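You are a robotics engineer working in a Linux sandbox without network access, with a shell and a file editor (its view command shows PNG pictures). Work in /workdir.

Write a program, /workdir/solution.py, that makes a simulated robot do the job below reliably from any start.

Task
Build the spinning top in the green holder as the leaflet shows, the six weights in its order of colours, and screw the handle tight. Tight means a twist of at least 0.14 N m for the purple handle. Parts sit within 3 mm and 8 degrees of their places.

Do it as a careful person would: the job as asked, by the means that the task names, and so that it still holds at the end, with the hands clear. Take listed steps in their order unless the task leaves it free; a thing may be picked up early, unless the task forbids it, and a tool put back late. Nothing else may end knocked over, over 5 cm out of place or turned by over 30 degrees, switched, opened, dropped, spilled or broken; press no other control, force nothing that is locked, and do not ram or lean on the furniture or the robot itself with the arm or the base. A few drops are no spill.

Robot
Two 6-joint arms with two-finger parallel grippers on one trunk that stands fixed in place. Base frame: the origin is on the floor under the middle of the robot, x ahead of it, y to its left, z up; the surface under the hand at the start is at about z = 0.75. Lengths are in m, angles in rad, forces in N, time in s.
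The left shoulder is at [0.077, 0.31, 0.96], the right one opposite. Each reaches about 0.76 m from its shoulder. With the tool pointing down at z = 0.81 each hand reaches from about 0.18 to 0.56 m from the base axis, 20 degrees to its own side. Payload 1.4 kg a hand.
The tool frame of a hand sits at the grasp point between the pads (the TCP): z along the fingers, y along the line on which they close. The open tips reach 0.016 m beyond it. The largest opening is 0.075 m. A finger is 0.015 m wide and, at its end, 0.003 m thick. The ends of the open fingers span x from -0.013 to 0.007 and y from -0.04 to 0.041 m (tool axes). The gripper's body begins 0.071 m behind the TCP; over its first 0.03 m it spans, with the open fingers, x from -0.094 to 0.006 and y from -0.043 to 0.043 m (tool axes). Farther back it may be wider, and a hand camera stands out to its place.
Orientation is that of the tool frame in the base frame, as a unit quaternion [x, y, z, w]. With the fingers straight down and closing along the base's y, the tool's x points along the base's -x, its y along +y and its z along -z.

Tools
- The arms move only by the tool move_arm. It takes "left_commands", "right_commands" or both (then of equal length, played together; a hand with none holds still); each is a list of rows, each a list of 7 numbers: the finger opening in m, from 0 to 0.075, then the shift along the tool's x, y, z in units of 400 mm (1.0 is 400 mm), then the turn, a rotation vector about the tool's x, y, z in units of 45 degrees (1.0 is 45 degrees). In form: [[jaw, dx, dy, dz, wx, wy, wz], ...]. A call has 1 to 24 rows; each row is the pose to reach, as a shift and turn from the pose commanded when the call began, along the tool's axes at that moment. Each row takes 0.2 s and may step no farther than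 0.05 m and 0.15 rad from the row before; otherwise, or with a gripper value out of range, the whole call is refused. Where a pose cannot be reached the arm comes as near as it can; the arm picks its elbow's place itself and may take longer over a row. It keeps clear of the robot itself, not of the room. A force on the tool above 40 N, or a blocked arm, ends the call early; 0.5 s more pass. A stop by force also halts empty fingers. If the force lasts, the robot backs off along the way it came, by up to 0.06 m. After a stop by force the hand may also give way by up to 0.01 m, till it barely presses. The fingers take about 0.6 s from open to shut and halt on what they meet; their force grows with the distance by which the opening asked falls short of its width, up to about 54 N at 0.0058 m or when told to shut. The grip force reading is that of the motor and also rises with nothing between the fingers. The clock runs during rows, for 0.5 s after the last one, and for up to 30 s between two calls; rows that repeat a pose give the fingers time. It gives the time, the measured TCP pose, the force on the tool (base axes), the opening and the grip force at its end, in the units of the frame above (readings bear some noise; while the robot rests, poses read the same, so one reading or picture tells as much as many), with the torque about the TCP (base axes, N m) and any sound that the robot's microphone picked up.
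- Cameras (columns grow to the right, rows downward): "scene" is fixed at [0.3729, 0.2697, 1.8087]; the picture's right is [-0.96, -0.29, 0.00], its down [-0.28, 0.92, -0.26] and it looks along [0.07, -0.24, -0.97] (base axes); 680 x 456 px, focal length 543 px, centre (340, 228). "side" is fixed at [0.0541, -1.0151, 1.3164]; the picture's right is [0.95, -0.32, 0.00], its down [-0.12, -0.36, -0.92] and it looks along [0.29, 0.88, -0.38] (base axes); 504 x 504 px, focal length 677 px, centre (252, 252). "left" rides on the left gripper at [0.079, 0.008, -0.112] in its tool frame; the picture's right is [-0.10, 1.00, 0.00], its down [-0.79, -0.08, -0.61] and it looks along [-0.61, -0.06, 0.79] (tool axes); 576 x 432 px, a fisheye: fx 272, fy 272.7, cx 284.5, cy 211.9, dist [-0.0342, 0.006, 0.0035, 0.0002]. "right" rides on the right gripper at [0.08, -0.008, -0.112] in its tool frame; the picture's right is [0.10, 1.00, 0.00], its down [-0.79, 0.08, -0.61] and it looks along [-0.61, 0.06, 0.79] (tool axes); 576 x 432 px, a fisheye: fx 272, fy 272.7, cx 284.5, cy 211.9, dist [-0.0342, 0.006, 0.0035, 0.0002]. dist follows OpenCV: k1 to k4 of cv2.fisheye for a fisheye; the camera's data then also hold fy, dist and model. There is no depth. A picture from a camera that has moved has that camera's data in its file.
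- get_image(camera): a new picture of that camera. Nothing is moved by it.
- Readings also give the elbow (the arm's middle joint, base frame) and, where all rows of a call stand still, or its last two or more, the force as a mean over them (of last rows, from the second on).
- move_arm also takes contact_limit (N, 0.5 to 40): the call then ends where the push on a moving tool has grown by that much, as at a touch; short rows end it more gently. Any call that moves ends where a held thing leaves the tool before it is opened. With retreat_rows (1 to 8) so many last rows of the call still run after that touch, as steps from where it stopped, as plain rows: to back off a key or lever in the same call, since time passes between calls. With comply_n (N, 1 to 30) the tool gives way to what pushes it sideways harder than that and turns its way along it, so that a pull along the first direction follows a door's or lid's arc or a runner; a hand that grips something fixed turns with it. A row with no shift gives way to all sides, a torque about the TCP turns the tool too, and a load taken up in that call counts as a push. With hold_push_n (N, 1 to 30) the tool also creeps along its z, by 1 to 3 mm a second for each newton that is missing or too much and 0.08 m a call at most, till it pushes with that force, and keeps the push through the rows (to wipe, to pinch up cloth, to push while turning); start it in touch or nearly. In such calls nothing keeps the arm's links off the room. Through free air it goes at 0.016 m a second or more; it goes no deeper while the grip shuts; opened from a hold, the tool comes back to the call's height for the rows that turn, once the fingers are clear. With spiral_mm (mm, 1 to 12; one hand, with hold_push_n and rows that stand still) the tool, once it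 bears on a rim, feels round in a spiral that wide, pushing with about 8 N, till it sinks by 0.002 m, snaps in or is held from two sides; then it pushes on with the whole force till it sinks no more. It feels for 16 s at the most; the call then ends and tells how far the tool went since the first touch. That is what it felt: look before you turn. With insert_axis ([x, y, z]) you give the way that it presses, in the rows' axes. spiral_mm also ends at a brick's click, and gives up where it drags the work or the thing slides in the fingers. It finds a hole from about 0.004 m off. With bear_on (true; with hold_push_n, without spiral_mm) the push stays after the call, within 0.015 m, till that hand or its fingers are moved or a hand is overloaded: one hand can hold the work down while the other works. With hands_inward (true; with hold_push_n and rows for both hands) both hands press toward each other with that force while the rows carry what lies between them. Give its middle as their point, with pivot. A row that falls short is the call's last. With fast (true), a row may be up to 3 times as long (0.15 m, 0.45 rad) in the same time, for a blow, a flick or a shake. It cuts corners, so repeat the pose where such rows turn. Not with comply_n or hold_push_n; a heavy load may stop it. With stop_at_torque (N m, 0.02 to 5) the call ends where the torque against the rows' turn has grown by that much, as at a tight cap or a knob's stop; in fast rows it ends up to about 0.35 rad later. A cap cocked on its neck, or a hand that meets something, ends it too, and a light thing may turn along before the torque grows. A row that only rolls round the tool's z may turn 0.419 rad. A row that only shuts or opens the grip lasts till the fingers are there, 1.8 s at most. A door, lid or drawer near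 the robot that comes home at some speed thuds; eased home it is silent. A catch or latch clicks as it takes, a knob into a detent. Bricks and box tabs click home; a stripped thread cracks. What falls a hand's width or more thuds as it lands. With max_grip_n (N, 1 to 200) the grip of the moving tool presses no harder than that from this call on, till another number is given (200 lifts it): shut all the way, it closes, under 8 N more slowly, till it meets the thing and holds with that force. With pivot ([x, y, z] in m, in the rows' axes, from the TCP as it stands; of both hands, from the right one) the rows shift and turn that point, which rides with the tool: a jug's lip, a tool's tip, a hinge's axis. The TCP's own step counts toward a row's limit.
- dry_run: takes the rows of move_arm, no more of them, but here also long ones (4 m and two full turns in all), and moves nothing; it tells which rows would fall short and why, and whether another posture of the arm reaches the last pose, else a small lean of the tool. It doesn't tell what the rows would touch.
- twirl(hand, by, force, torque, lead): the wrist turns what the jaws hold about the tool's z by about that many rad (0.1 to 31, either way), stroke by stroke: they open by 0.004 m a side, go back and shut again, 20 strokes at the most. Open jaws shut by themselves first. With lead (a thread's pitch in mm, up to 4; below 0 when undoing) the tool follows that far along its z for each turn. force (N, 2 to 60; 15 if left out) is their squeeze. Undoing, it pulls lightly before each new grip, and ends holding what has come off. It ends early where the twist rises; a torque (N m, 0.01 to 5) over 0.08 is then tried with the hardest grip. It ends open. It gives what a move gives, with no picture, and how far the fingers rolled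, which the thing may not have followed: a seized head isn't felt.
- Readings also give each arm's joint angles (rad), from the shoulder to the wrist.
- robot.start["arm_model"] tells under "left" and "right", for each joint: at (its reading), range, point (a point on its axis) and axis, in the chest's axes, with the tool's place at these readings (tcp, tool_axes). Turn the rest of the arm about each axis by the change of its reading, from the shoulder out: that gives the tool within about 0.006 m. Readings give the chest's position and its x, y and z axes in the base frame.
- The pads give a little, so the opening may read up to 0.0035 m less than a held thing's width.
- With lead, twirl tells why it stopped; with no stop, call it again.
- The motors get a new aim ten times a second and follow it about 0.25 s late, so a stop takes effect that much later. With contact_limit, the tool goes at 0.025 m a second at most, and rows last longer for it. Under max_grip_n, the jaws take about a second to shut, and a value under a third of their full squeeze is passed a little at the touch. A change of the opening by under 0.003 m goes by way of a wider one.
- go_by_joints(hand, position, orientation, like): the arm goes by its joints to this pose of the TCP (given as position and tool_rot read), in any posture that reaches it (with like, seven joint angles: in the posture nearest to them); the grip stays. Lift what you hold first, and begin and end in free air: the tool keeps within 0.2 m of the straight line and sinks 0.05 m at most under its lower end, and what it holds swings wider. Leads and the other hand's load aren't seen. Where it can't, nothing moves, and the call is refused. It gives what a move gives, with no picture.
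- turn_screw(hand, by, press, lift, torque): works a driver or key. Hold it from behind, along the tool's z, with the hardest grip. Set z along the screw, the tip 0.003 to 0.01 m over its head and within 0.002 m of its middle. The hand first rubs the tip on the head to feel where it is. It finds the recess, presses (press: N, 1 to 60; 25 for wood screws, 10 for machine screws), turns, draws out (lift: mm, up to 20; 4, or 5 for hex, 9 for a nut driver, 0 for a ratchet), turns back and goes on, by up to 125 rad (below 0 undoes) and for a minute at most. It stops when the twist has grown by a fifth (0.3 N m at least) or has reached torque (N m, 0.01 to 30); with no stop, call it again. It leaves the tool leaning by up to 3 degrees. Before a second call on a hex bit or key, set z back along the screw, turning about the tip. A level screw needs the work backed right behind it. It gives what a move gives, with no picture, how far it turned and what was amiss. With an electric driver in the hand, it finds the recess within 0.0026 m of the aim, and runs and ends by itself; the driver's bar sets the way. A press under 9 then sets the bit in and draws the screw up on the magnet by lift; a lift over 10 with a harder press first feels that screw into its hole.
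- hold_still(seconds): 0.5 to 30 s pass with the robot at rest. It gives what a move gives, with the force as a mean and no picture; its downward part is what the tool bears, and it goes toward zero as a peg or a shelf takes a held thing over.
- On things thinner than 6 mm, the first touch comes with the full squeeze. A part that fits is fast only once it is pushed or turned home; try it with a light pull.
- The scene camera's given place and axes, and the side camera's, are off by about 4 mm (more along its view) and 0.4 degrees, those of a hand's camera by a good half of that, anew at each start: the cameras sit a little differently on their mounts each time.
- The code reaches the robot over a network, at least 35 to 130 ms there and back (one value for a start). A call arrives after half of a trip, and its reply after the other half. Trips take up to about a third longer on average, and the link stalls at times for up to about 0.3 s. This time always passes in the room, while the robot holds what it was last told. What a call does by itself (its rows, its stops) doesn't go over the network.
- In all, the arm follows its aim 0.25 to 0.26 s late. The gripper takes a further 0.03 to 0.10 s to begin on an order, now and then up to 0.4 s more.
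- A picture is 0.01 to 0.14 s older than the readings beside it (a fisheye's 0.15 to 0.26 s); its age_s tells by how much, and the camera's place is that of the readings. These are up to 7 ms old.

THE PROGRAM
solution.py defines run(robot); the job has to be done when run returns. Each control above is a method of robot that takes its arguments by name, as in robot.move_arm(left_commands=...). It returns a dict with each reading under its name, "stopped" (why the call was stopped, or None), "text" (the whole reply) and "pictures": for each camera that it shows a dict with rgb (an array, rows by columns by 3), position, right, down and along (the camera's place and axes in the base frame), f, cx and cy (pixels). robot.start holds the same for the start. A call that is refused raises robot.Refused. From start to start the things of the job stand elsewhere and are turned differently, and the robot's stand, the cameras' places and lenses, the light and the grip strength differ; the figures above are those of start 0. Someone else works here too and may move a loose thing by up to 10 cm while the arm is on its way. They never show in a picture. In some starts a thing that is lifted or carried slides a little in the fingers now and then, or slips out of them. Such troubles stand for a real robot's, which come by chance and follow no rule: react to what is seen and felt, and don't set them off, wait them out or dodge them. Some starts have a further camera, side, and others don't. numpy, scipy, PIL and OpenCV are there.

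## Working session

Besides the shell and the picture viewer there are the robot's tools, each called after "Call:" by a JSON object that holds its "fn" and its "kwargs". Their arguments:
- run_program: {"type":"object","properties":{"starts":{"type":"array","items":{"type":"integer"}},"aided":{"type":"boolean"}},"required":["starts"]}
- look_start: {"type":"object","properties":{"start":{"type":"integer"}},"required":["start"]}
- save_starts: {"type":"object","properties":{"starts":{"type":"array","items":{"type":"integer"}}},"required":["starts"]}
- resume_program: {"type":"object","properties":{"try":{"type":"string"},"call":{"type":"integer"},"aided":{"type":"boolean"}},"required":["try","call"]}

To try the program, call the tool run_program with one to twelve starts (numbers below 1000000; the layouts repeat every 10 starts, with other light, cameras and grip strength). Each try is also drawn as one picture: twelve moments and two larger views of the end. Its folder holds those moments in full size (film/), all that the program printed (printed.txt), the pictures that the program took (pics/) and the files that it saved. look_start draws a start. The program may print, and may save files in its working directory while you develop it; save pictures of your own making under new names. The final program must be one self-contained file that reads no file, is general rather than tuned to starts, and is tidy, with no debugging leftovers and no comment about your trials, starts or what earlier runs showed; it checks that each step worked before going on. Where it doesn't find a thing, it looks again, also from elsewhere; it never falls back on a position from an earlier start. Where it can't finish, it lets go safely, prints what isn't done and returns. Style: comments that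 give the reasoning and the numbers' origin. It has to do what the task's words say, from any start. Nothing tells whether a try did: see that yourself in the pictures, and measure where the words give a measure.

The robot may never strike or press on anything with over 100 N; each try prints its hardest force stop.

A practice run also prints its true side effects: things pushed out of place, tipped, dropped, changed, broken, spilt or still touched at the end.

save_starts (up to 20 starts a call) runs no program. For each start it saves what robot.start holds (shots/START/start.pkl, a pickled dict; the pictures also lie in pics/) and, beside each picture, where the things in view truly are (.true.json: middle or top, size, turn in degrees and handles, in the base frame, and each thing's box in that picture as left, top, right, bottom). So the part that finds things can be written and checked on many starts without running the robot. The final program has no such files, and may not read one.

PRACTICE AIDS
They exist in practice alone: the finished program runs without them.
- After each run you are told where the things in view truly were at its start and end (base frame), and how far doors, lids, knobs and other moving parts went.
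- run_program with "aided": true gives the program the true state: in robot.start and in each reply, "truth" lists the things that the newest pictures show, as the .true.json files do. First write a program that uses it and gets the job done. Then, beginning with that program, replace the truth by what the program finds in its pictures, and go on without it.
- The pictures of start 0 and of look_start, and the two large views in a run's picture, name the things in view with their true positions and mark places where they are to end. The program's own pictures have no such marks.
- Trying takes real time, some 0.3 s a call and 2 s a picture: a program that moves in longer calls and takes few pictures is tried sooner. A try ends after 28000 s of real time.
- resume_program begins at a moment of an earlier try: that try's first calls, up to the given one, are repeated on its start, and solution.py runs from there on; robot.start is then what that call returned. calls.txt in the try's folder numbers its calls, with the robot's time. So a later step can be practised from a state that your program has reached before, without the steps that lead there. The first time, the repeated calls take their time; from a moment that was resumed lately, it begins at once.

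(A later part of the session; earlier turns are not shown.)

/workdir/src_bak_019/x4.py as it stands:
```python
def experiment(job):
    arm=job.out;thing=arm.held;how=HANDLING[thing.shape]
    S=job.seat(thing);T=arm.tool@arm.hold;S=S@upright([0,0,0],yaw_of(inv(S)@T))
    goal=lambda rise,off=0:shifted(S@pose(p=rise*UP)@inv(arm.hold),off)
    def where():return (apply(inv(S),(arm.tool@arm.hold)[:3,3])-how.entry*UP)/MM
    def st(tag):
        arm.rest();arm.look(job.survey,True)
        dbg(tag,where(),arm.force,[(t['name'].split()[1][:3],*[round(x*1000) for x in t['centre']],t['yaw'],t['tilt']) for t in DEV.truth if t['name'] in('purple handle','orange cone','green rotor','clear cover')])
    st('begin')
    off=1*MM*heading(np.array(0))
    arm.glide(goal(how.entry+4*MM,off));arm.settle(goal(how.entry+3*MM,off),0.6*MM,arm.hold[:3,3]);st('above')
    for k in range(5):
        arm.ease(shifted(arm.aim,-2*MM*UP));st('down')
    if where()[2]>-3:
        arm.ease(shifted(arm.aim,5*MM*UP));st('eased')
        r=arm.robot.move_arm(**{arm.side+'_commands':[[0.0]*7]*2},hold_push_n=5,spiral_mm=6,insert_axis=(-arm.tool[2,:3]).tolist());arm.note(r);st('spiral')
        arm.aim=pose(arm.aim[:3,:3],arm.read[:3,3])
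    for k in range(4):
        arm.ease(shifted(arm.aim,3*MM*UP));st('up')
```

```bash
cd /workdir && ls && cat build.sh && cat src/x4.py && wc -l src/* && free -m && df -h /workdir | tail -1
```

```text
__pycache__
ba0.pkl
ba3.pkl
ba7.pkl
ba9.pkl
build.sh
d1.py
d_clut.py
d_data.py
d_dims.py
d_find.py
d_fric.py
d_hand.py
d_lay.py
d_leaf.py
d_mem.py
d_plan.py
d_show.py
d_slam.py
d_slips.py
d_tw.py
dev.py
e1.py
ed.py
pics
runs
shots
show.sh
solution.py
src
src_bak_019
start0
util.py
v
#!/bin/bash
# ./build.sh final | dev [resume.pkl] [experiment.py]
cd /workdir
if [ "$1" = final ]; then cat src/p*.py | grep -v '#DBG$' | sed 's/#FIN //' > solution.py
else ( cat src/p*.py; echo "RESUME='$2'"; cat src/x_dev.py $3 ) > solution.py; fi
python -m py_compile solution.py && wc -l solution.py
def experiment(job):
    job.build()
    if job.holder.T[0, 3] > 0.47:   # ramp the twist on a few layouts
        arm, lean, half = job.widest_stroke()
        job.go(arm, raised(arm, job.handle_grip(arm, 0, lean), 65 * MM))
        job.measure_handle(arm.look(job.survey))
        arm.glide(job.handle_grip(arm, 0, lean))
        job.turn_handle(arm, 20 * DEG); job.turn_handle(arm, -4 * DEG); o = ['%.2f |' % job.twist_on(arm)]
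        arm.set_jaw(0, max_grip_n=200)
        for i in range(12):
            job.turn_handle(arm, -2 * DEG); a = arm.torque[2]; o.append('%.2f/%.2f' % (a, job.twist_on(arm)))
        dbg('RAMP', *o)
        arm.set_jaw(0.04); job.withdraw(arm, 0.06); arm.look(job.survey); dbg(handle_truth())
    job.persist(job.stand_back)
    34 src/cam.py
    58 src/kin.py
   180 src/p10_geometry.py
   344 src/p20_camera.py
   145 src/p30_shapes.py
   271 src/p40_finding.py
   163 src/p50_arm.py
   262 src/p60_planning.py
   583 src/p70_job.py
    28 src/specks.py
    20 src/x1.py
    24 src/x2.py
    22 src/x3.py
    14 src/x4.py
    45 src/x_base.py
    69 src/x_dev.py
  2262 total
               total        used        free      shared  buff/cache   available
Mem:            3984         363        3185          13         662        3621
Swap:              0           0           0
/dev/vda        252G  3.7G   78G   5% /
```

```bash
cd /workdir && cat src/p70_job.py
```

```text
# ---------------------------------------------------------------- the job

# Where a hand looks from: x, y (to its own side), z, its twist and its lean in degrees. The first
# poses differ in every joint, so that the arm's flaws can be told apart; the others look farther afield.
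SURVEY = [(0.36, 0.16, 0.96, 0, 0), (0.40, 0.08, 0.93, -15, -4), (0.52, 0.20, 0.92, 20, 17),
          (0.56, 0.06, 0.90, -10, 30), (0.40, 0.00, 0.90, 70, 8), (0.38, 0.20, 0.89, -70, -18)]
ELSEWHERE = [(0.28, 0.12, 0.93, 0, -15), (0.42, 0.32, 0.95, 0, 5), (0.60, 0.22, 0.94, -30, 30), (0.47, -0.06, 0.94, 20, 28)]
# Where a part is tried next if it has not gone in, in steps along and across the camera's view.
# A single picture is least sure along its view.
HOPS = np.array([(0, 0), (0, 0), (1, 0), (-1, 0), (0, 1), (0, -1), (2, 0), (-2, 0)])
HOME = 2.8 * MM  # With no more of a gap under it, the handle is in its place.
TIGHT = 0.26     # N m: the 0.14 asked, and the 0.1 or so by which the joints' friction varies.


class Job:
    def __init__(self, robot):
        self.robot = robot
        self.arms = [Arm(robot, "left"), Arm(robot, "right")]
        self.survey = Survey([arm.chain for arm in self.arms])
        self.holder, self.rotor = Thing("green holder", HOLDER, "green"), Thing("green rotor", ROTOR, "green")
        self.cone, self.handle = Thing("orange cone", CONE, "orange"), Thing("purple handle", HANDLE, "purple")
        self.ring, self.cover = Thing("white ring", RING, "pale"), Thing("clear cover", COVER, "pale")
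        self.weights = [Thing(colour + " weight", WEIGHT, colour) for colour in ("blue", "yellow", "red") * 2]
        self.things = [self.holder, self.rotor, self.cone, self.handle, *self.weights, self.ring, self.cover]
        self.clutter = []
        self.out = None  # The arm that is over the table.
        self.taken_from, self.tries = None, 0  # Where its load lay, and how often it has been offered to its seat.
        self.tight = False  #DBG

    @property
    def parts(self):
        """In the leaflet's order."""
        return [self.cone, self.ring, self.rotor, *self.weights, self.cover, self.handle]

    def besides(self, *things):
        return [thing for thing in self.things if thing not in things]

    def obstacles(self, thing):
        """All else that is in the way. A part that is lost from sight may yet be in its place."""
        lost = [part for part in self.parts if part.T is None and self.holder.T is not None]
        return self.besides(thing) + self.clutter + [SimpleNamespace(shape=part.shape, T=self.seat(part)) for part in lost]

    def seat(self, thing):
        """Where a part belongs, going by the parts under it as last seen."""
        carrier, aside = self.holder if thing is self.cone else self.cone, 0
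        if thing in self.weights:
            carrier, aside = self.rotor, CUPS[self.weights.index(thing)] * MM
        base = carrier.T if carrier.built_in or carrier is self.holder else self.seat(carrier)
        return base @ pose(p=aside + HANDLING[thing.shape].seat * UP)

    # ------------------------------------------------------------ getting about

    def park(self, arm):
        """Folds an arm up beside the work, out of the other's way and of the scene camera's."""
        arm.travel(route(arm, np.array([-0.6, 0.0, 1.75, 1.2, np.pi / 2, 0]), self.obstacles(arm.held)))
        self.out = None

    def go(self, arm, posture):
        if self.out not in (None, arm):
            self.park(self.out)
        self.out = arm
        arm.travel(route(arm, posture, self.obstacles(arm.held)))

    def look_from(self, arm, place, twist, lean):
        """A picture with the tool at that place, or as much higher as the things demand."""
        T = pose(tool_axes(arm.azimuth(place) + twist * DEG * arm.sign, lean * DEG), place)
        postures = (raised(arm, T, rise) for rise in np.arange(0, 0.2, 0.02))
        self.go(arm, next((q for q in postures if q is not None and room_at(arm, q, self.obstacles(None)) > 2.9), None))
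        return arm.look(self.survey)

    # ------------------------------------------------------------ looking

    def look_around(self, poses):
        views = [self.look_from(arm, np.array([x, y * arm.sign, z]), twist, lean)
                 for arm in sorted(self.arms, key=lambda arm: arm is not self.out) for x, y, z, twist, lean in poses]
        self.park(self.out)
        views.append(Camera(self.robot.get_image(camera="scene")["pictures"]["scene"]))
        self.survey.add(Shot(views[-1]))
        return views

    def find_things(self):
        """Finds all that is loose, and looks again from elsewhere if something is missing; returns the pictures."""
        views = []
        for poses in (SURVEY, ELSEWHERE):
            views += self.look_around(poses)
            loose = [thing for thing in self.things if not thing.built_in and (thing.T is None or thing is not self.holder)]
            for thing in loose:
                thing.T = None
            for thing in loose:
                T, quality = find(thing, views, self.besides(thing))
                thing.T = T if quality > LIKELY else None
                dbg("found", thing.name, "%.2f" % quality, versus(thing), level=1 if quality < 0.5 else 2)  #DBG
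            if all(thing.T is not None for thing in loose):
                break
        if not self.clutter:
            self.clutter, self.survey.pinned = [Clutter(views, self.things)], True
        return views

    def read_leaflet(self, views):
        """Sorts the weights as the leaflet's view from above has them."""
        views = views + [Camera(picture) for picture in self.robot.start["pictures"].values()]
        rings = [ring for view in views for ring in colour_rings(view)]
        if not rings:
            rings = [ring for view in self.look_around(ELSEWHERE) for ring in colour_rings(view)]
        dbg("leaflet", len(rings), set(rings))  #DBG
        if not rings:
            raise Trouble("the leaflet's order of colours cannot be read")
        left = list(self.weights)
        self.weights = [left.pop([weight.colour for weight in left].index(colour)) for colour in max(rings, key=rings.count)]

    def check_loose(self, thing, camera, span):
        """Measures a loose thing anew. Someone may have moved it, and then the plan no longer holds."""
        others = self.besides(thing)
        if thing.centre[2] > TABLE + 45 * MM:  # It is caught on the top.
            T = fit([(thing.shape, thing.T)], [camera], others, spread_about(thing.T, thing.centre, 0.4, 1))
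            quality = score(thing, T, [camera], others)[0]
        else:
            T, quality = measure_on_table(thing, thing.T, [camera], others, span, 8 * DEG)
        dbg("  on table %.2f" % quality, (T - thing.T)[:2, 3] / MM, camera.known, level=1 if quality < 0.4 else 2)  #DBG
        if quality < SURE:
            elsewhere, better = find(thing, [camera], others)
            if better > max(quality + 0.1, SURE) or quality < LIKELY:
                thing.T = elsewhere if better > SURE else None
                raise Trouble(f"the {thing.name} is not where it was")
        thing.T = T

    def check_neighbours(self, thing, camera):
        for other in self.besides(thing, self.holder):
            if other.built_in or other.T is None or np.linalg.norm(other.centre - thing.centre) > 0.15:
                continue
            rest = self.besides(other)
            if (in_sight(camera, apply(other.T, other.shape.skin), rest).mean() > 0.9
                    and search(other, [other.T], [camera], rest, 6 * MM, 1 * MM)[1] < 0.12):
                self.check_loose(other, camera, 10 * MM)

    def measure_load(self, arm, camera, doubt):
        thing = arm.held
        T, quality = measure_in_fingers(thing, arm.tool @ arm.hold, arm.tool, camera, self.besides(thing), doubt)
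        change = mmdeg(gap(inv(arm.tool) @ T, arm.hold))  #DBG
        thing.T = T  #DBG
        dbg("  in hand %.2f" % quality, change, versus(thing), camera.known, level=1 if quality < 0.7 * thing.shape.usual or np.abs(change).max() > 3 else 2)  #DBG
        if not arm.grips() or quality < 0.5 * thing.shape.usual:
            raise Trouble(f"the {thing.name} is not in the fingers as it was")
        thing.T, arm.hold = T, inv(arm.tool) @ T

    def measure_top(self, cameras):
        """Measures anew what is built so far: the cone rocks by 2 degrees in its socket, and the rotor on the cone."""
        built = [thing for thing in self.parts if thing.built_in]
        on_rotor = [thing for thing in built if thing not in (self.cone, self.ring)] if self.rotor.built_in else []

        def move(group, change):
            for thing in group:
                thing.T = change @ thing.T

        def refit(group, shift, turn):
            T = group[0].T
            spread = spread_about(T, apply(T, 30 * MM * UP), shift, turn)
            rigid = [thing for thing in group if thing is not self.handle]
            move(group, fit([(thing.shape, thing.T) for thing in rigid], cameras, self.besides(*rigid), spread, reaches=(4, 3, 2, 1.5)) @ inv(T))
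            dbg("  top", mmdeg(gap(group[0].T, T)), versus(group[0]), level=2)  #DBG

        if not self.cone.built_in:
            return refit([self.holder], [0.7, 0.7, 0], [0, 0, 1.5])
        widest = self.rotor if on_rotor else self.cone
        (_, as_it_was), (T, rocked) = (search(widest, [widest.T], cameras, self.besides(widest), span, 0.5 * MM) for span in (1 * MM, 6 * MM))
        if rocked > max(1.25 * as_it_was, LIKELY):  # What is seen of it lies some 70 mm above the socket.
            socket = apply(self.cone.T, 30 * MM * UP)
            dbg("  rocked %.2f %.2f" % (as_it_was, rocked), (T - widest.T)[:2, 3] / MM)  #DBG
            move(built, pose(rotv(np.cross(UP, (T - widest.T)[:3, 3]) / (70 * MM)), socket) @ pose(p=-socket))
        refit(built, [0.5, 0.5, 0.3], [1, 1, 1.5])
        if on_rotor:
            refit(on_rotor, [0.3, 0.3, 0.1], [0.5, 0.5, 1.5])
            refit([self.cone, self.ring], 0.1, [0.2, 0.2, 1])

    def seated(self, thing, T, cameras):
        """Whether the pictures show the thing at T, as near as the task asks; if so, it counts as built in."""
        seen, quality = measure_at_seat(thing, T, HANDLING[thing.shape].entry, cameras, self.besides(thing))
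        off = gap(seen, T) * [1, 1, 1, 1, 1, thing.shape.six_fold]
        thing.T = seen if quality > 0.45 * thing.shape.usual else None
        thing.built_in = thing.T is not None and np.linalg.norm(off[:3]) < 3 * MM and np.linalg.norm(off[3:]) < 8 * DEG
        dbg("SEATED" if thing.built_in else "NOT SEATED", thing.name, "%.2f" % quality, mmdeg(off), versus(thing), level=2 if thing.built_in and quality > 0.7 * thing.shape.usual else 1)  #DBG
        return thing.built_in

    def look_at_top(self):
        """Pictures of what is built, from both arms' sides."""
        views, axis = [], self.holder.T[:3, 3]
        for arm in sorted(self.arms, key=lambda arm: arm is not self.out):
            arm.jaw = OPEN
            views.append(self.look_from(arm, axis + 0.19 * UP - 0.06 * heading(arm.azimuth(axis)), 0, 32))
        self.measure_top(views)
        return views

    def find_again(self, thing):
        """Looks for a part that has gone astray: it may just as well have fallen into its place."""
        views, T = self.look_at_top(), self.seat(thing)
        if thing.shape.six_fold:
            T = search(thing, [T @ upright([0, 0, 0], turn * DEG) for turn in (-6, -3, 0, 3, 6)], views, self.besides(thing), 0, MM)[0]
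        if thing is self.handle:
            T = search(thing, [T @ pose(p=rise * MM * UP) for rise in range(10)], views, self.besides(thing), 0, MM)[0]
        if not self.seated(thing, T, views) and thing.T is not None and thing is self.handle:
            thing.T, thing.built_in = T, True  # The thread may have it, and lifting it would lift the whole top.
        if thing.T is None:
            self.find_things()
        if thing.T is None:
            raise Trouble(f"the {thing.name} is nowhere to be seen")

    # ------------------------------------------------------------ taking and placing

    def take(self, arm, thing, grip):
        how = HANDLING[thing.shape]
        arm.jaw = min(how.width + 16 * MM, OPEN)
        self.go(arm, raised(arm, thing.T @ grip, HOVER))
        camera = arm.look(self.survey)
        self.check_loose(thing, camera, 10 * MM)
        self.check_neighbours(thing, camera)
        for rise in (NEAR, 0):
            arm.glide(shifted(thing.T @ grip, rise * UP))
            self.check_loose(thing, arm.look(self.survey), 4 * MM)
        arm.settle(thing.T @ grip, 1 * MM, PAD)
        arm.set_jaw(0, max_grip_n=200)
        arm.held, arm.hold = thing, inv(arm.tool) @ thing.T
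        self.taken_from, self.tries = thing.T, 0
        if not arm.grips():
            raise Trouble(f"the fingers have not got the {thing.name}")
        arm.shift(max(28 * MM, self.depth(arm) + 5 * MM) * UP)
        self.measure_load(arm, arm.look(self.survey), 1)

    def depth(self, arm):
        """How far the load is on its rod or in its socket."""
        off = (inv(self.seat(arm.held)) @ arm.tool @ arm.hold)[:3, 3]
        return HANDLING[arm.held.shape].entry - off[2] if np.hypot(*off[:2]) < 10 * MM else 0.0

    def let_go(self, arm):
        if arm.held:
            arm.set_jaw(HANDLING[arm.held.shape].width + 9 * MM)
        arm.held = None

    @staticmethod
    def lower(arm, seat, height, axis):
        """Lowers the load along the axis to that height over the seat; returns whether it got there.

        The arm gives by 0.7 mm for each newton, so 4 mm of lag means that the part bears on something.
        """
        def over():
            return (arm.tool @ arm.hold - seat)[:3, 3] @ axis - height

        level = over()
        while level > 0:
            step = min(level, 14 * MM)
            arm.shift(-step * axis, 6 * MM)
            level -= step
            dbg("   lower lag %.1f" % ((over() - level) / MM), arm.force, level=2)  #DBG
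            if over() - level > 4 * MM:
                return False
        return True

    def withdraw(self, arm, rise):
        """Lifts the hand. Where the reach demands, it also draws back, but so that the fingers pass either side of the work."""
        T, things = arm.tool, self.obstacles(arm.held)
        back, hand = np.cross(UP, T[:3, 1]), hand_balls(round(arm.width, 3))

        def cost(way):
            q = arm.posture(shifted(T, way))
            least = min(room(placed(shifted(T, share * way), hand), things) for share in (0.4, 0.7, 1))
            return np.inf if q is None else tightness(least) + 50 * max(0.8 - q[2], 0) ** 2 + 30 * np.linalg.norm(way - rise * UP)

        way = min((rise * (up * UP + pull * back) for up in (0.4, 0.7, 1) for pull in (0, 0.2, 0.5, 0.8)), key=cost)
        if cost(way) < np.inf:
            arm.shift(way)
        else:
            arm.travel(route(arm, raised(arm, T, rise), things))

< truncated lines 273-291 >
...ng in the fingers")

        self.go(arm, raised(arm, goal(how.entry), 25 * MM))
        measure()
        arm.glide(goal(how.entry + 5 * MM))
        for along, across in HOPS * min(1.5 * how.play, 2.2 * MM):
            measure()
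            aside = along * np.cross(arm.tool[:3, 1], UP) + across * arm.tool[:3, 1]
            arm.settle(goal(how.entry + 3 * MM, aside), 0.7 * how.play, arm.hold[:3, 3])
            above, seat = arm.aim, self.seat(thing)
            if self.lower(arm, seat, max(how.entry - 8 * MM, how.short), seat[:3, 2]) and how.entry - how.short > 9 * MM:
                self.lower(arm, seat, how.short, seat[:3, 2])
            arm.look(self.survey)  # An arm that bears on something bends more than it reads.
            height = how.entry - self.depth(arm)
            if height < how.short + min(0.4 * (how.entry - how.short), 4 * MM):
                break
            dbg("  BLOCKED", thing.name, (inv(self.seat(thing)) @ arm.tool @ arm.hold)[:3, 3] / MM, arm.force)  #DBG
            arm.ease(shifted(above, 2 * MM * UP))
        else:
            raise Trouble(f"the {thing.name} does not go in")
        dbg("  in at", (inv(self.seat(thing)) @ arm.tool @ arm.hold)[:3, 3] / MM, arm.force, level=2)  #DBG
        if thing is self.handle:  # It slides on as far as the thread, which takes it with a light push and a first turn.
            arm.shift(-2 * MM * UP)
            if strain(arm, turned_about(arm.tool, thing.centre, -40 * DEG), how.width, self.besides(thing)) < 20:
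                self.turn_handle(arm, -40 * DEG)
            turn = turn @ pose(p=how.short * UP)
        self.let_go(arm)
        thing.T = None
        self.withdraw(arm, min(how.entry + 25 * MM, 70 * MM))
        camera = arm.look(self.survey)
        thing.T, thing.built_in = self.seat(thing) @ turn, True  # If it is there, it has rocked along with the rest.
        self.measure_top([camera])
        if not self.seated(thing, self.seat(thing) @ turn, [camera]):
            thing.T = None
            raise Trouble(f"the {thing.name} is not seen in its place")

    def free_spots(self, thing, like):
        """Poses on clear table, well away from the holder, the best first: standing, or lying as in `like`."""
        spots = level_grid(TABLE, 15 * MM).reshape(-1, 3)
        # Between specks that were seen often there is surely table.
        hull = cv2.convexHull(self.survey.places[self.survey.sightings > 2, :2].astype(np.float32))
        free = np.array([cv2.pointPolygonTest(hull, (x, y), True) + 15 * MM for x, y, _ in spots])
        for other in self.obstacles(thing):
            if other.T is not None:
                free = np.minimum(free, other.distance(spots) if other in self.clutter else
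                                  np.linalg.norm((spots - apply(other.T, other.shape.middle))[:, :2], axis=1) - other.shape.reach)
        free = np.minimum(free, np.linalg.norm(spots - self.holder.T[:3, 3], axis=1) - 0.11) - min(thing.shape.reach, 60 * MM)
        reach = np.min([np.abs(np.linalg.norm((spots - arm.chain.point[0])[:, :2], axis=1) - 0.4) for arm in self.arms], 0)
        cost = np.linalg.norm(spots - like[:3, 3], axis=1) + reach - 3 * np.minimum(free, 45 * MM)
        rests = [rest for rest in thing.shape.rests if not lying(rest)]
        if lying(like):
            rests += [upright([0, 0, 0], turn * DEG) @ shifted(like, -apply(like, thing.shape.middle) * [1, 1, 0] - TABLE * UP)
                      for turn in (0, 40, -40, 80, -80, 120, -120)]
        return [shifted(rest, spots[i]) for i in [i for i in np.argsort(cost) if free[i] > 20 * MM][:60:6] for rest in rests]

    def put_down(self, arm, spots):
        thing = arm.held
        for spot in spots:
            spot = best_seat(arm, thing, inv(arm.hold), spot, self.obstacles(thing), 30)[0]
            if spot is not None:
                break
        else:
            raise Trouble(f"there is no place to put the {thing.name} down")
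        self.go(arm, raised(arm, spot @ inv(arm.hold), 40 * MM))
        arm.look(self.survey)
        arm.glide(shifted(spot @ inv(arm.hold), 25 * MM * UP))
        if not self.lower(arm, spot, -1 * MM, UP):
            arm.shift(4 * MM * UP)
        self.let_go(arm)
        thing.T = spot
        self.withdraw(arm, HOVER)
        self.check_loose(thing, arm.look(self.survey), 10 * MM)

    def by_turns(self):
        return sorted(self.arms, key=lambda arm: arm is not self.out)

    def ease_of(self, thing):
        """The cost of taking a part when its turn comes, with all before it built in."""
        earlier = self.parts[:self.parts.index(thing)]
        then = [SimpleNamespace(shape=part.shape, T=self.seat(part)) for part in earlier] + self.besides(*earlier)
        return plan(self.arms, thing, self.seat(thing), then + self.clutter, 8)[2]

    def choose(self, thing, seat):
        """The arm and grip for bringing a thing to a seat, or twice None. It goes nearer the trays if that helps much."""
        ends, best, least = [thing.T], (thing.T, None, None), 60
        if thing.shape is WEIGHT and lying(thing.T):  # Either end may become its foot.
            ends.append(thing.T @ pose(rotv([np.pi, 0, 0]), 2 * WEIGHT.middle))
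        for inset, T in ((inset, T) for inset in (0, 5, 10, 15) for T in ends):
            self.clutter[0].inset, thing.T = inset * MM, T
            arm, grip, cost = plan(self.by_turns(), thing, seat, self.obstacles(None), least - inset / 4)
            if arm:
                best, least = (T, arm, grip), cost + inset / 4
                dbg(" plan", thing.name, arm.side, "inset %d cost %.1f lean %.0f twist %.0f" % (inset, cost, np.arccos(-grip[2, 2]) / DEG, twist_of(arm, thing.T @ grip) / DEG), level=1 if cost > 5 else 2)  #DBG
        self.clutter[0].inset, thing.T = 0.0, best[0]
        return best[1:]

    def set_aside(self, thing):
        """Moves a part to where the hand can get at it well, even once the top has grown."""
        now = thing.T
        for spot in self.free_spots(thing, now):
            thing.T = spot
            good = self.ease_of(thing) < 6
            thing.T = now
            arm, grip = self.choose(thing, spot) if good else (None, None)
            if arm:
                dbg("ASIDE", thing.name, now[:2, 3] / MM, spot[:2, 3] / MM)  #DBG
                self.take(arm, thing, grip)
                return self.put_down(arm, [spot])

    def make_room(self, thing):
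        if self.out and self.out.held:
            return self.put_down(self.out, self.free_spots(thing, self.taken_from))
        if thing.T is None:
            self.find_things()
        if thing.T is not None and np.linalg.norm((thing.centre - self.holder.centre)[:2]) < 0.16 and self.ease_of(thing) >= 8:
            self.set_aside(thing)

    def add(self, thing):
        if not (self.out and self.out.held):
            if thing.T is None:
                self.find_again(thing)
            if thing.built_in:
                return
            arm, grip = self.choose(thing, self.seat(thing))
            if arm is None:
                self.set_aside(thing)
                arm, grip = self.choose(thing, self.seat(thing))
            if arm is None:
                thing.T = None
                raise Trouble(f"no hand can take the {thing.name} to its place")
            self.take(arm, thing, grip)
        self.fit_in(self.out)

    def check_weights(self):
        """A second look, from two sides, before the cover shuts them in."""
        views = self.look_at_top()
        for weight in [weight for weight in self.weights if not self.seated(weight, self.seat(weight), views)]:
            weight.T = None

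    # ------------------------------------------------------------ screwing

    def turn_handle(self, arm, angle):
        """Swings the leaning hand about the rod; with its fingers straight down it would not reach this far."""
        T, axis = arm.tool, self.seat(self.handle)[:3, 3]
        sink = 1.25 * MM * angle / (2 * np.pi) * UP  # The thread's pitch, as seen from the handle's sinking.
        arm.play(paced(lambda share: arm.aim_for(shifted(turned_about(T, axis, share * angle), share * sink)), 30 * MM, 0.13))

    def handle_grip(self, arm, twist, lean):
        R = tool_axes(arm.azimuth(self.handle.T[:3, 3]) + twist, lean)
        return pose(R, apply(self.handle.T, HANDLING[HANDLE].grip * UP) - R @ PAD)

    def widest_stroke(self):
        """The arm and lean that can turn the handle farthest, and half of that turn."""
        for half in np.array([65, 55, 45, 35, 25]) * DEG:
            for arm in self.by_turns():
                for lean in np.array([26, 32, 38, 20, 45]) * DEG:
                    if all(strain(arm, self.handle_grip(arm, twist, lean), 35 * MM, self.besides(self.handle)) < 4 for twist in (half, -half, 0)):
                        return arm, lean, half
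        raise Trouble("no hand can turn the handle")

    def twist_on(self, arm):
        """The torque about the rod with which the handle resists being turned clockwise."""
        arm.rest()
        return (arm.torque + np.cross(arm.tool[:3, 3] - self.handle.T[:3, 3], arm.force))[2]

    def measure_handle(self, camera):
        """Measures the handle on the rod; returns the gap between it and the cover."""
        handle, others = self.handle, self.besides(self.handle)
        self.measure_top([camera])
        seat = self.seat(handle)
        T, _ = search(handle, [seat @ pose(p=gap * MM * UP) for gap in np.arange(0, 10, 0.7)], [camera], others, 1 * MM, 0.5 * MM, np.outer([1, 0], camera.T[:3, 0]))
        handle.T = fit([(HANDLE, T)], [camera], others, spread_about(T, T[:3, 3], [0.3, 0.3, 2], 1))
        quality = score(handle, handle.T, [camera], others)[0]
        if quality < LIKELY:
            handle.T, handle.built_in = None, False
            raise Trouble("the handle is not on the rod")
        return (inv(seat) @ handle.T)[2, 3]

    def screw(self):
        self.add(self.handle)
        arm, lean, half = self.widest_stroke()
        wide = arm.jaw = HANDLING[HANDLE].width + 14 * MM
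        self.go(arm, raised(arm, self.handle_grip(arm, 0, lean), 65 * MM))
        self.measure_handle(arm.look(self.survey))
        arm.glide(self.handle_grip(arm, 0, lean))
        for _ in range(int(9 * np.pi / half)):  # The thread has some six turns.
            self.turn_handle(arm, half - twist_of(arm, arm.tool))
            space = self.measure_handle(arm.look(self.survey))
            arm.settle(self.handle_grip(arm, half, lean), 0.9 * MM, PAD)
            dbg("  stroke gap %.1f" % (space / MM), handle_truth(), level=2)  #DBG
            if space < HOME and self.holds_tight(arm):
                break
            # At 25 N the fingers slip round the handle before they can do the thread any harm.
            arm.set_jaw(0, max_grip_n=25)
            self.turn_handle(arm, -half - twist_of(arm, arm.tool))
            arm.set_jaw(wide)
        else:
            raise Trouble("the handle does not get tight")
        arm.set_jaw(wide)
        self.turn_handle(arm, -twist_of(arm, arm.tool))
        self.withdraw(arm, 65 * MM)
        if self.measure_handle(arm.look(self.survey)) > HOME:
            raise Trouble("the handle is not down on the cover")
        self.tight = True  #DBG

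    def holds_tight(self, arm):
        """Turns on by a few small steps with the full grip; returns whether the handle then withstands enough twist."""
        self.turn_handle(arm, -4 * DEG)
        friction = max(self.twist_on(arm), 0.1)  # What the joints alone read, with the fingers still open.
        arm.set_jaw(0, max_grip_n=200)
        twist = 0.0
        for _ in range(6):  # Wrist and fingers give by some 12 degrees for each N m.
            self.turn_handle(arm, -(1 + 12 * (TIGHT - twist)) * DEG)
            twist = self.twist_on(arm) - friction
            dbg("   tighten %.2f + %.2f" % (friction, twist), arm.force, level=1 if twist > 0.06 else 2)  #DBG
            if not 0.06 < twist < TIGHT:
                break
        return twist >= TIGHT

    # ------------------------------------------------------------ the whole

    def back_off(self):
        """After trouble: frees the hand of what it no longer holds well or could pull the top over with, and lifts it."""
        arm = self.out
        if arm is None:
            return
        arm.rest()
        if arm.held and (not arm.grips() or self.depth(arm) > 3 * MM):
            arm.held.T = None
            self.let_go(arm)
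        elif not arm.held and arm.jaw == 0:
            arm.set_jaw(arm.width + 14 * MM)
        if arm.tool[2, 3] < TABLE + 0.22:
            self.withdraw(arm, max(TABLE + 0.1 - arm.tool[2, 3], 30 * MM))

    def persist(self, step, *arguments):
        """Tries a step again after trouble, eight times in all."""
        for attempt in range(8):
            try:
                if attempt:
                    self.back_off()
                return step(*arguments)
            except Trouble as trouble:
                dbg("TROUBLE", trouble)  #DBG
                last = trouble
        raise last

    def look_over(self):
        self.park(self.arms[1])
        self.read_leaflet(self.find_things())
        if self.holder.T is None:
            raise Trouble("the green holder is nowhere to be seen")

    def build(self):
        if self.holder.T is None:  #DBG
          self.persist(self.look_over)  #DBG
          checkpoint(self, "surveyed")  #DBG
        #FIN self.persist(self.look_over)
        for thing in self.parts[1:]:
            if self.cone.built_in: break  #DBG
            self.persist(self.make_room, thing)
        for thing in [self.cone, self.ring, self.rotor, *self.weights]:
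            if not thing.built_in: checkpoint(self, thing.name)  #DBG
            self.persist(self.add, thing)
        if not self.cover.built_in: self.persist(self.check_weights)  #DBG
        #FIN self.persist(self.check_weights)
        for thing in [*self.weights, self.cover, self.handle]:
            if not thing.built_in: checkpoint(self, thing.name)  #DBG
            self.persist(self.add, thing)
        checkpoint(self, "screw")  #DBG
        self.persist(self.screw)

    def stand_back(self):
        """Lays down what is still in a hand, and takes the hand away from the work."""
        if self.out and self.out.held:
            self.put_down(self.out, self.free_spots(self.out.held, self.taken_from) + [self.taken_from])
        if self.out:
            self.park(self.out)


def run(robot):
    job = Job(robot)
    try:
        job.build()
    except Trouble as trouble:
        undone = [f"the {thing.name} is not fitted" for thing in job.parts if not thing.built_in]
        print(f"Stopped, because {trouble}. Not done:", "; ".join(undone + ["the handle is not screwed tight"]))
        with suppress(Trouble):
            job.back_off()
    try:
        job.persist(job.stand_back)
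    except Trouble as trouble:
        print(f"The hand is not clear of the work, because {trouble}.")
```

```bash
cd /workdir && sed -n 270,294p src/p70_job.py; cat src/p50_arm.py; cat src/x_dev.py; cat show.sh
```

```text
        else:
            arm.travel(route(arm, raised(arm, T, rise), things))

    def fit_in(self, arm):
        thing, planned = arm.held, arm.hold
        how = HANDLING[thing.shape]
        turned = best_seat(arm, thing, inv(arm.hold), self.seat(thing), self.besides(thing))[0]
        self.tries += 1
        if turned is None or self.tries > 3:
            self.put_down(arm, self.free_spots(thing, self.taken_from))
            raise Trouble(f"the {thing.name} could not be fitted as it was held")
        turn = inv(self.seat(thing)) @ turned

        def goal(rise, aside=0):
            return shifted(self.seat(thing) @ turn @ pose(p=rise * UP) @ inv(arm.hold), aside)

        def measure():
            camera = arm.look(self.survey)
            self.measure_load(arm, camera, 0.4)
            self.measure_top([camera])
            if np.linalg.norm(gap(arm.hold, planned)[3:]) > 8 * DEG:
                raise Trouble(f"the {thing.name} has swung in the fingers")

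        self.go(arm, raised(arm, goal(how.entry), 25 * MM))
        measure()
# ---------------------------------------------------------------- moving an arm

OPEN = 75 * MM


class Trouble(Exception):
    """A step has not worked as it should."""


def paced(way, step, turn):
    """Poses along way(0..1), a row apart, that start and end gently and never step farther than given."""
    shares = np.linspace(0, 1, 21)
    poses = [way(share) for share in shares]
    gaps = np.array([gap(b, a) for a, b in zip(poses, poses[1:])])
    rows = np.r_[0, np.cumsum(np.maximum(np.linalg.norm(gaps[:, :3], axis=1) / step,
                                         np.linalg.norm(gaps[:, 3:], axis=1) / turn) + 1e-6)]
    count = int(rows[-1] + 3)
    speed = np.minimum(np.minimum(np.arange(count), np.arange(count)[::-1]) + 1, 3)
    return [way(share) for share in np.interp(np.cumsum(speed) / speed.sum() * rows[-1], rows, shares)]


class Arm:
    """Moves one arm to true poses of its tool, although commands and readings are off from these."""

    def __init__(self, robot, side):
        start = robot.start
        self.robot, self.side, self.sign = robot, side, 1 if side == "left" else -1
        self.chain = Chain(start["arm_model"][side], start["chest position"], start["chest axes"])
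        self.note(start)
        self.aim, self.jaw = self.read.copy(), OPEN  # What it has last been told.
        self.mount = None                            # The camera's given pose in the tool frame.
        self.extra = np.zeros(6)                     # What the last picture showed beyond the modelled flaws.
        self.resting = True
        self.held, self.hold = None, None            # The thing in the fingers and its pose in the tool frame.

    def note(self, reply):
        reading = {key[len(self.side) + 1:]: value for key, value in reply.items() if key.startswith(self.side + "_")}
        self.read = pose(Rotation.from_quat(reading["tool_rot"]).as_matrix(), reading["position"])
        self.q = np.array(reading["joint angles"])[Chain.USED]
        self.force, self.torque = np.array(reading["force"]), np.array(reading["wrist_torque"])
        self.width, self.squeeze = reading["width"], reading["finger_force"]

    @property
    def tool(self):
        return nudged(self.chain.true_pose(self.q, self.read)[0], self.extra)

    def azimuth(self, point):
        return np.arctan2(*(point - self.chain.point[0])[1::-1])

    def posture(self, goal):
        """Joint readings, with the elbow up, for a true pose of the tool; None if it is out of reach."""
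        return self.chain.solve(goal, np.array([-self.sign * self.azimuth(goal[:3, 3]), 0.6, 1.4, 0.8, np.pi / 2, 0]))

    def play(self, aims, **options):
        """Commands the poses, one to a row; returns why the robot stopped early, or None."""
        for first in range(0, len(aims), 24):
            part = aims[first:first + 24]
            steps = [inv(self.aim) @ aim for aim in part]
            rows = [np.r_[self.jaw, step[:3, 3] / 0.4, logr(step[:3, :3]) / (45 * DEG)].tolist() for step in steps]
            try:
                reply = self.robot.move_arm(**{self.side + "_commands": rows}, **options)
            except self.robot.Refused as refusal:
                raise Trouble(f"a move was refused: {refusal}") from refusal
            self.note(reply)
            self.resting = False
            if reply["stopped"] or "out of reach" in reply["text"]:
                self.aim = self.read.copy()  # The command now lies where the tool has got to.
                return reply["stopped"] or "the arm fell short of a pose"
            self.aim = part[-1]
        return None

    def drive(self, aims):
        stopped = self.play(aims)
        if stopped:
            raise Trouble(stopped)

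    def rest(self):
        """Lets swinging die down: a picture is up to 0.26 s old, and the force reads true only at rest."""
        if not self.resting:
            reply = self.robot.hold_still(seconds=0.5)
            self.note(reply)
            if reply["stopped"]:
                self.aim = self.read.copy()
                raise Trouble(reply["stopped"])
            self.resting = True

    def grips(self):
        """Whether the fingers stand at the held thing's width; the pads give by up to 3.5 mm."""
        return self.held is not None and -4 * MM < self.width - HANDLING[self.held.shape].width < 1.5 * MM

    def set_jaw(self, opening, **options):
        self.jaw = float(np.clip(opening, 0, OPEN))
        self.play([self.aim] * 2, **options)

    def travel(self, postures):
        """Goes through the postures by the joints, which keeps every pose on the way within reach."""
        lag, aims = gap(self.aim, self.chain.forward(self.q)[0]), []
        for a, b in zip([self.q] + postures, postures):
            aims += paced(lambda share: nudged(self.chain.forward(a + share * (b - a))[0], lag), 40 * MM, 0.13)
        self.extra = np.zeros(6)
        self.drive(aims + aims[-1:])

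    def aim_for(self, goal):
        """The command that takes the tool to a true pose not far from where it is."""
        here, there = (self.chain.solve(T, self.q, 0) for T in (self.tool, goal))
        if there is None:
            raise Trouble("a pose is out of reach")
        return nudged(self.aim, gap(self.chain.forward(there)[0], self.chain.forward(self.q if here is None else here)[0]))

    def ease(self, aim, step=15 * MM):
        start, way = self.aim, gap(aim, self.aim)
        self.drive(paced(lambda share: nudged(start, share * way), step, 0.1))

    def glide(self, goal, step=15 * MM):
        """Goes straight to a true pose."""
        self.ease(self.aim_for(goal), step)

    def shift(self, way, step=15 * MM):
        self.glide(shifted(self.tool, way), step)

    def settle(self, goal, tolerance, point=np.zeros(3)):
        """Edges on till a point of the tool is where the goal has it.

        Every move ends some 0.5 mm off at random, so ever less of what is left gets corrected.
        """
        for gain in (0.7, 0.6, 0.5, 0.4, 0.4):
            turn = gap(goal, self.tool)[3:]
            turn *= np.linalg.norm(turn) > 0.6 * DEG
            miss = apply(goal, point) - apply(self.tool, point)
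            dbg("   settle", miss / MM, gap(goal, self.tool)[3:] / DEG, level=2)  #DBG
            if np.linalg.norm(miss * [1, 1, 0.5]) < tolerance and not turn.any():
                return
            miss *= max(gain, 1 - 0.7 * MM / np.linalg.norm(miss))
            self.glide(nudged(self.tool, np.r_[miss - np.cross(turn, self.tool[:3, :3] @ point), turn]))

    def look(self, survey):
        """A picture from the hand's camera, with its true pose."""
        before = None
        for _ in range(6):
            self.rest()
            camera = Camera(self.robot.get_image(camera=self.side)["pictures"][self.side])
            if self.mount is None:
                self.mount = inv(self.read) @ camera.T
            free, loaded = (Shot(camera, self.chain, self.q, camera.T @ inv(self.mount), touching) for touching in (False, True))
            camera.known = survey.add(free)
            if camera.known:
                break
            # The arm may have twitched just then. If a second picture shows the same, it has not.
            if before and camera.same_as(before):
                camera.known = survey.add(loaded) or survey.add(free, pioneer=True)
                break
            if before:  # A new aim ends the trembling.
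                dbg("  TREMBLE", self.q)  #DBG
                self.shift(1.5 * MM * (UP - heading(self.azimuth(self.tool[:3, 3]))))
            before, self.resting = None if before else camera, False
        else:
            raise Trouble("the hand does not come to rest")
        camera.mount, camera.jaw = nudged(self.mount, self.chain.flaw[16:]), self.width
        self.extra = gap(camera.T @ inv(camera.mount), self.chain.true_pose(self.q, self.read)[0])
        dbg("   look", self.side, camera.known, self.extra[:3] / MM, self.extra[3:] / DEG, self.force, level=2 if np.linalg.norm(self.extra[:3]) < 2.5 * MM else 1)  #DBG
        return camera




# ================================================================ dev shim
import pickle, sys, types, traceback, time, resource
np.set_printoptions(precision=1, suppress=True, linewidth=220)
DEV = SimpleNamespace(calls=0, truth=[], log=[], looks=[], t=0, job=None, out=open('full.txt', 'w'))
LIMIT = 1100
def mmdeg(x): return np.r_[x[:3] / MM, x[3:] / DEG]
def dbg(*a, level=1):
    text = ' '.join('[' + ' '.join('%.1f' % v for v in x.ravel()) + ']' if isinstance(x, np.ndarray) else str(x) for x in a)
    DEV.out.write('%d%s%s\n' % (DEV.calls, ' ' if level <= 1 else '~', text)); DEV.out.flush()
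    if level <= 0: print(text)
def versus(thing):
    if thing.T is None: return 'none'
    tr = [t for t in DEV.truth if t['name'] == thing.name]
    p = apply(thing.T, thing.shape.middle)
    if not tr: return 'at(%.0f %.0f %.0f)t%.1f' % (*(p / MM), tilt_of(thing.T) / DEG)
    t = min(tr, key=lambda t: np.linalg.norm(p - t['centre']))
    return 'err(%.1f %.1f %.1f)z%.0f t%.1f/%d' % (*((p - t['centre']) / MM), t['centre'][2] / MM, tilt_of(thing.T) / DEG, t['tilt'])
def handle_truth():
    d = {t['name']: t for t in DEV.truth}
    return (d['purple handle']['centre'][2], d['purple handle']['yaw'] - d['orange cone']['yaw']) if 'purple handle' in d and 'orange cone' in d else ''
class Proxy:
    def __init__(s, robot): s.r = robot; s.start = robot.start; s.Refused = robot.Refused
    def __getattr__(s, name):
        def call(**kw):
            assert DEV.calls < LIMIT, 'call limit'
            r = getattr(s.r, name)(**kw); DEV.calls += 1; DEV.t = r.get('t', DEV.t)
            if name == 'get_image' and 'truth' in r: DEV.truth = r['truth']
            DEV.log.append((DEV.calls, name, {k: v for k, v in kw.items() if not k.endswith('commands')}, {k: v for k, v in r.items() if k != 'pictures'}))
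            odd = [x for x in r.get('text', '').split('\n') if name != 'get_image' and x and not x.startswith(('left_', 'right_', 'chest', 't:', 'left joints', 'right joints', 'truth', 'stops so far'))]
            if odd: dbg('  !', name, str(odd)[:400])
            return r
        return call
SHAPES = {k: v for k, v in globals().items() if isinstance(v, Shape)}
_m = sys.modules['sol'] = types.ModuleType('sol')
for _k, _v in list(globals().items()):
    if isinstance(_v, type) and _v.__module__ == Shape.__module__ and _v is not Shape: _v.__module__ = 'sol'; setattr(_m, _k, _v)
class Pick(pickle.Pickler):
    def persistent_id(s, o):
        if isinstance(o, Shape): return [k for k, v in SHAPES.items() if v is o][0]
        if isinstance(o, Proxy): return 'robot'
        if isinstance(o, np.ndarray) and o.ndim >= 2 and o.shape[0] > 400 and o.shape[1] > 400 and o.shape[0] != o.shape[1]: return 'none'
def checkpoint(job, name):
    dbg('CHECKPOINT', name, 't=%.0f cpu=%.0f rss=%d' % (DEV.t, time.process_time(), resource.getrusage(0).ru_maxrss // 1024), level=2)
    with open('cp%d.pkl' % DEV.calls, 'wb') as f: Pick(f).dump(job)
_look = Arm.look
def look(self, survey):
    c = _look(self, survey)
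    DEV.looks.append(dict(call=DEV.calls, side=self.side, T=c.T.copy(), mount=c.mount, jaw=c.jaw, tool=self.tool, hold=self.hold, held=None if self.held is None else DEV.job.things.index(self.held),
                          things=[(t.name, None if t.T is None else t.T.copy(), t.built_in) for t in DEV.job.things], truth=DEV.truth, q=self.q, read=self.read, known=c.known))
    return c
Arm.look = look
def run(robot):
    robot = Proxy(robot)
    if RESUME:
        class Un(pickle.Unpickler):
            def persistent_load(s, k): return robot if k == 'robot' else SHAPES.get(k)
        job = Un(open(RESUME, 'rb')).load(); DEV.calls = int(RESUME.split('cp')[-1][:-4])
    else:
        job = Job(robot)
    DEV.job = job
    try:
        experiment(job) if 'experiment' in globals() else (job.build(), job.persist(job.stand_back))
    except Exception:
        dbg(traceback.format_exc().replace('\n', '\n%d~' % DEV.calls), level=2); dbg(traceback.format_exc()[-150:], level=0)
    finally:
        pickle.dump((DEV.log, DEV.looks), open('log.pkl', 'wb'))
        dbg('calls', DEV.calls, 't', DEV.t, 'cpu %.0f' % time.process_time(), 'tight', job.tight, level=0)
#!/bin/bash
# show.sh run start [from-call] [to-call] [all]
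f=$(ls -d /workdir/runs/$(printf %03d $1)_*$2* | head -1)/full.txt
awk -v a=${3:-0} -v b=${4:-99999} -v all=${5:-0} '{n=$1+0} (n>=a && n<=b || n==0 && $1!~/^0/) && (all || $1!~/~/)' $f | cut -c1-${W:-170}
```

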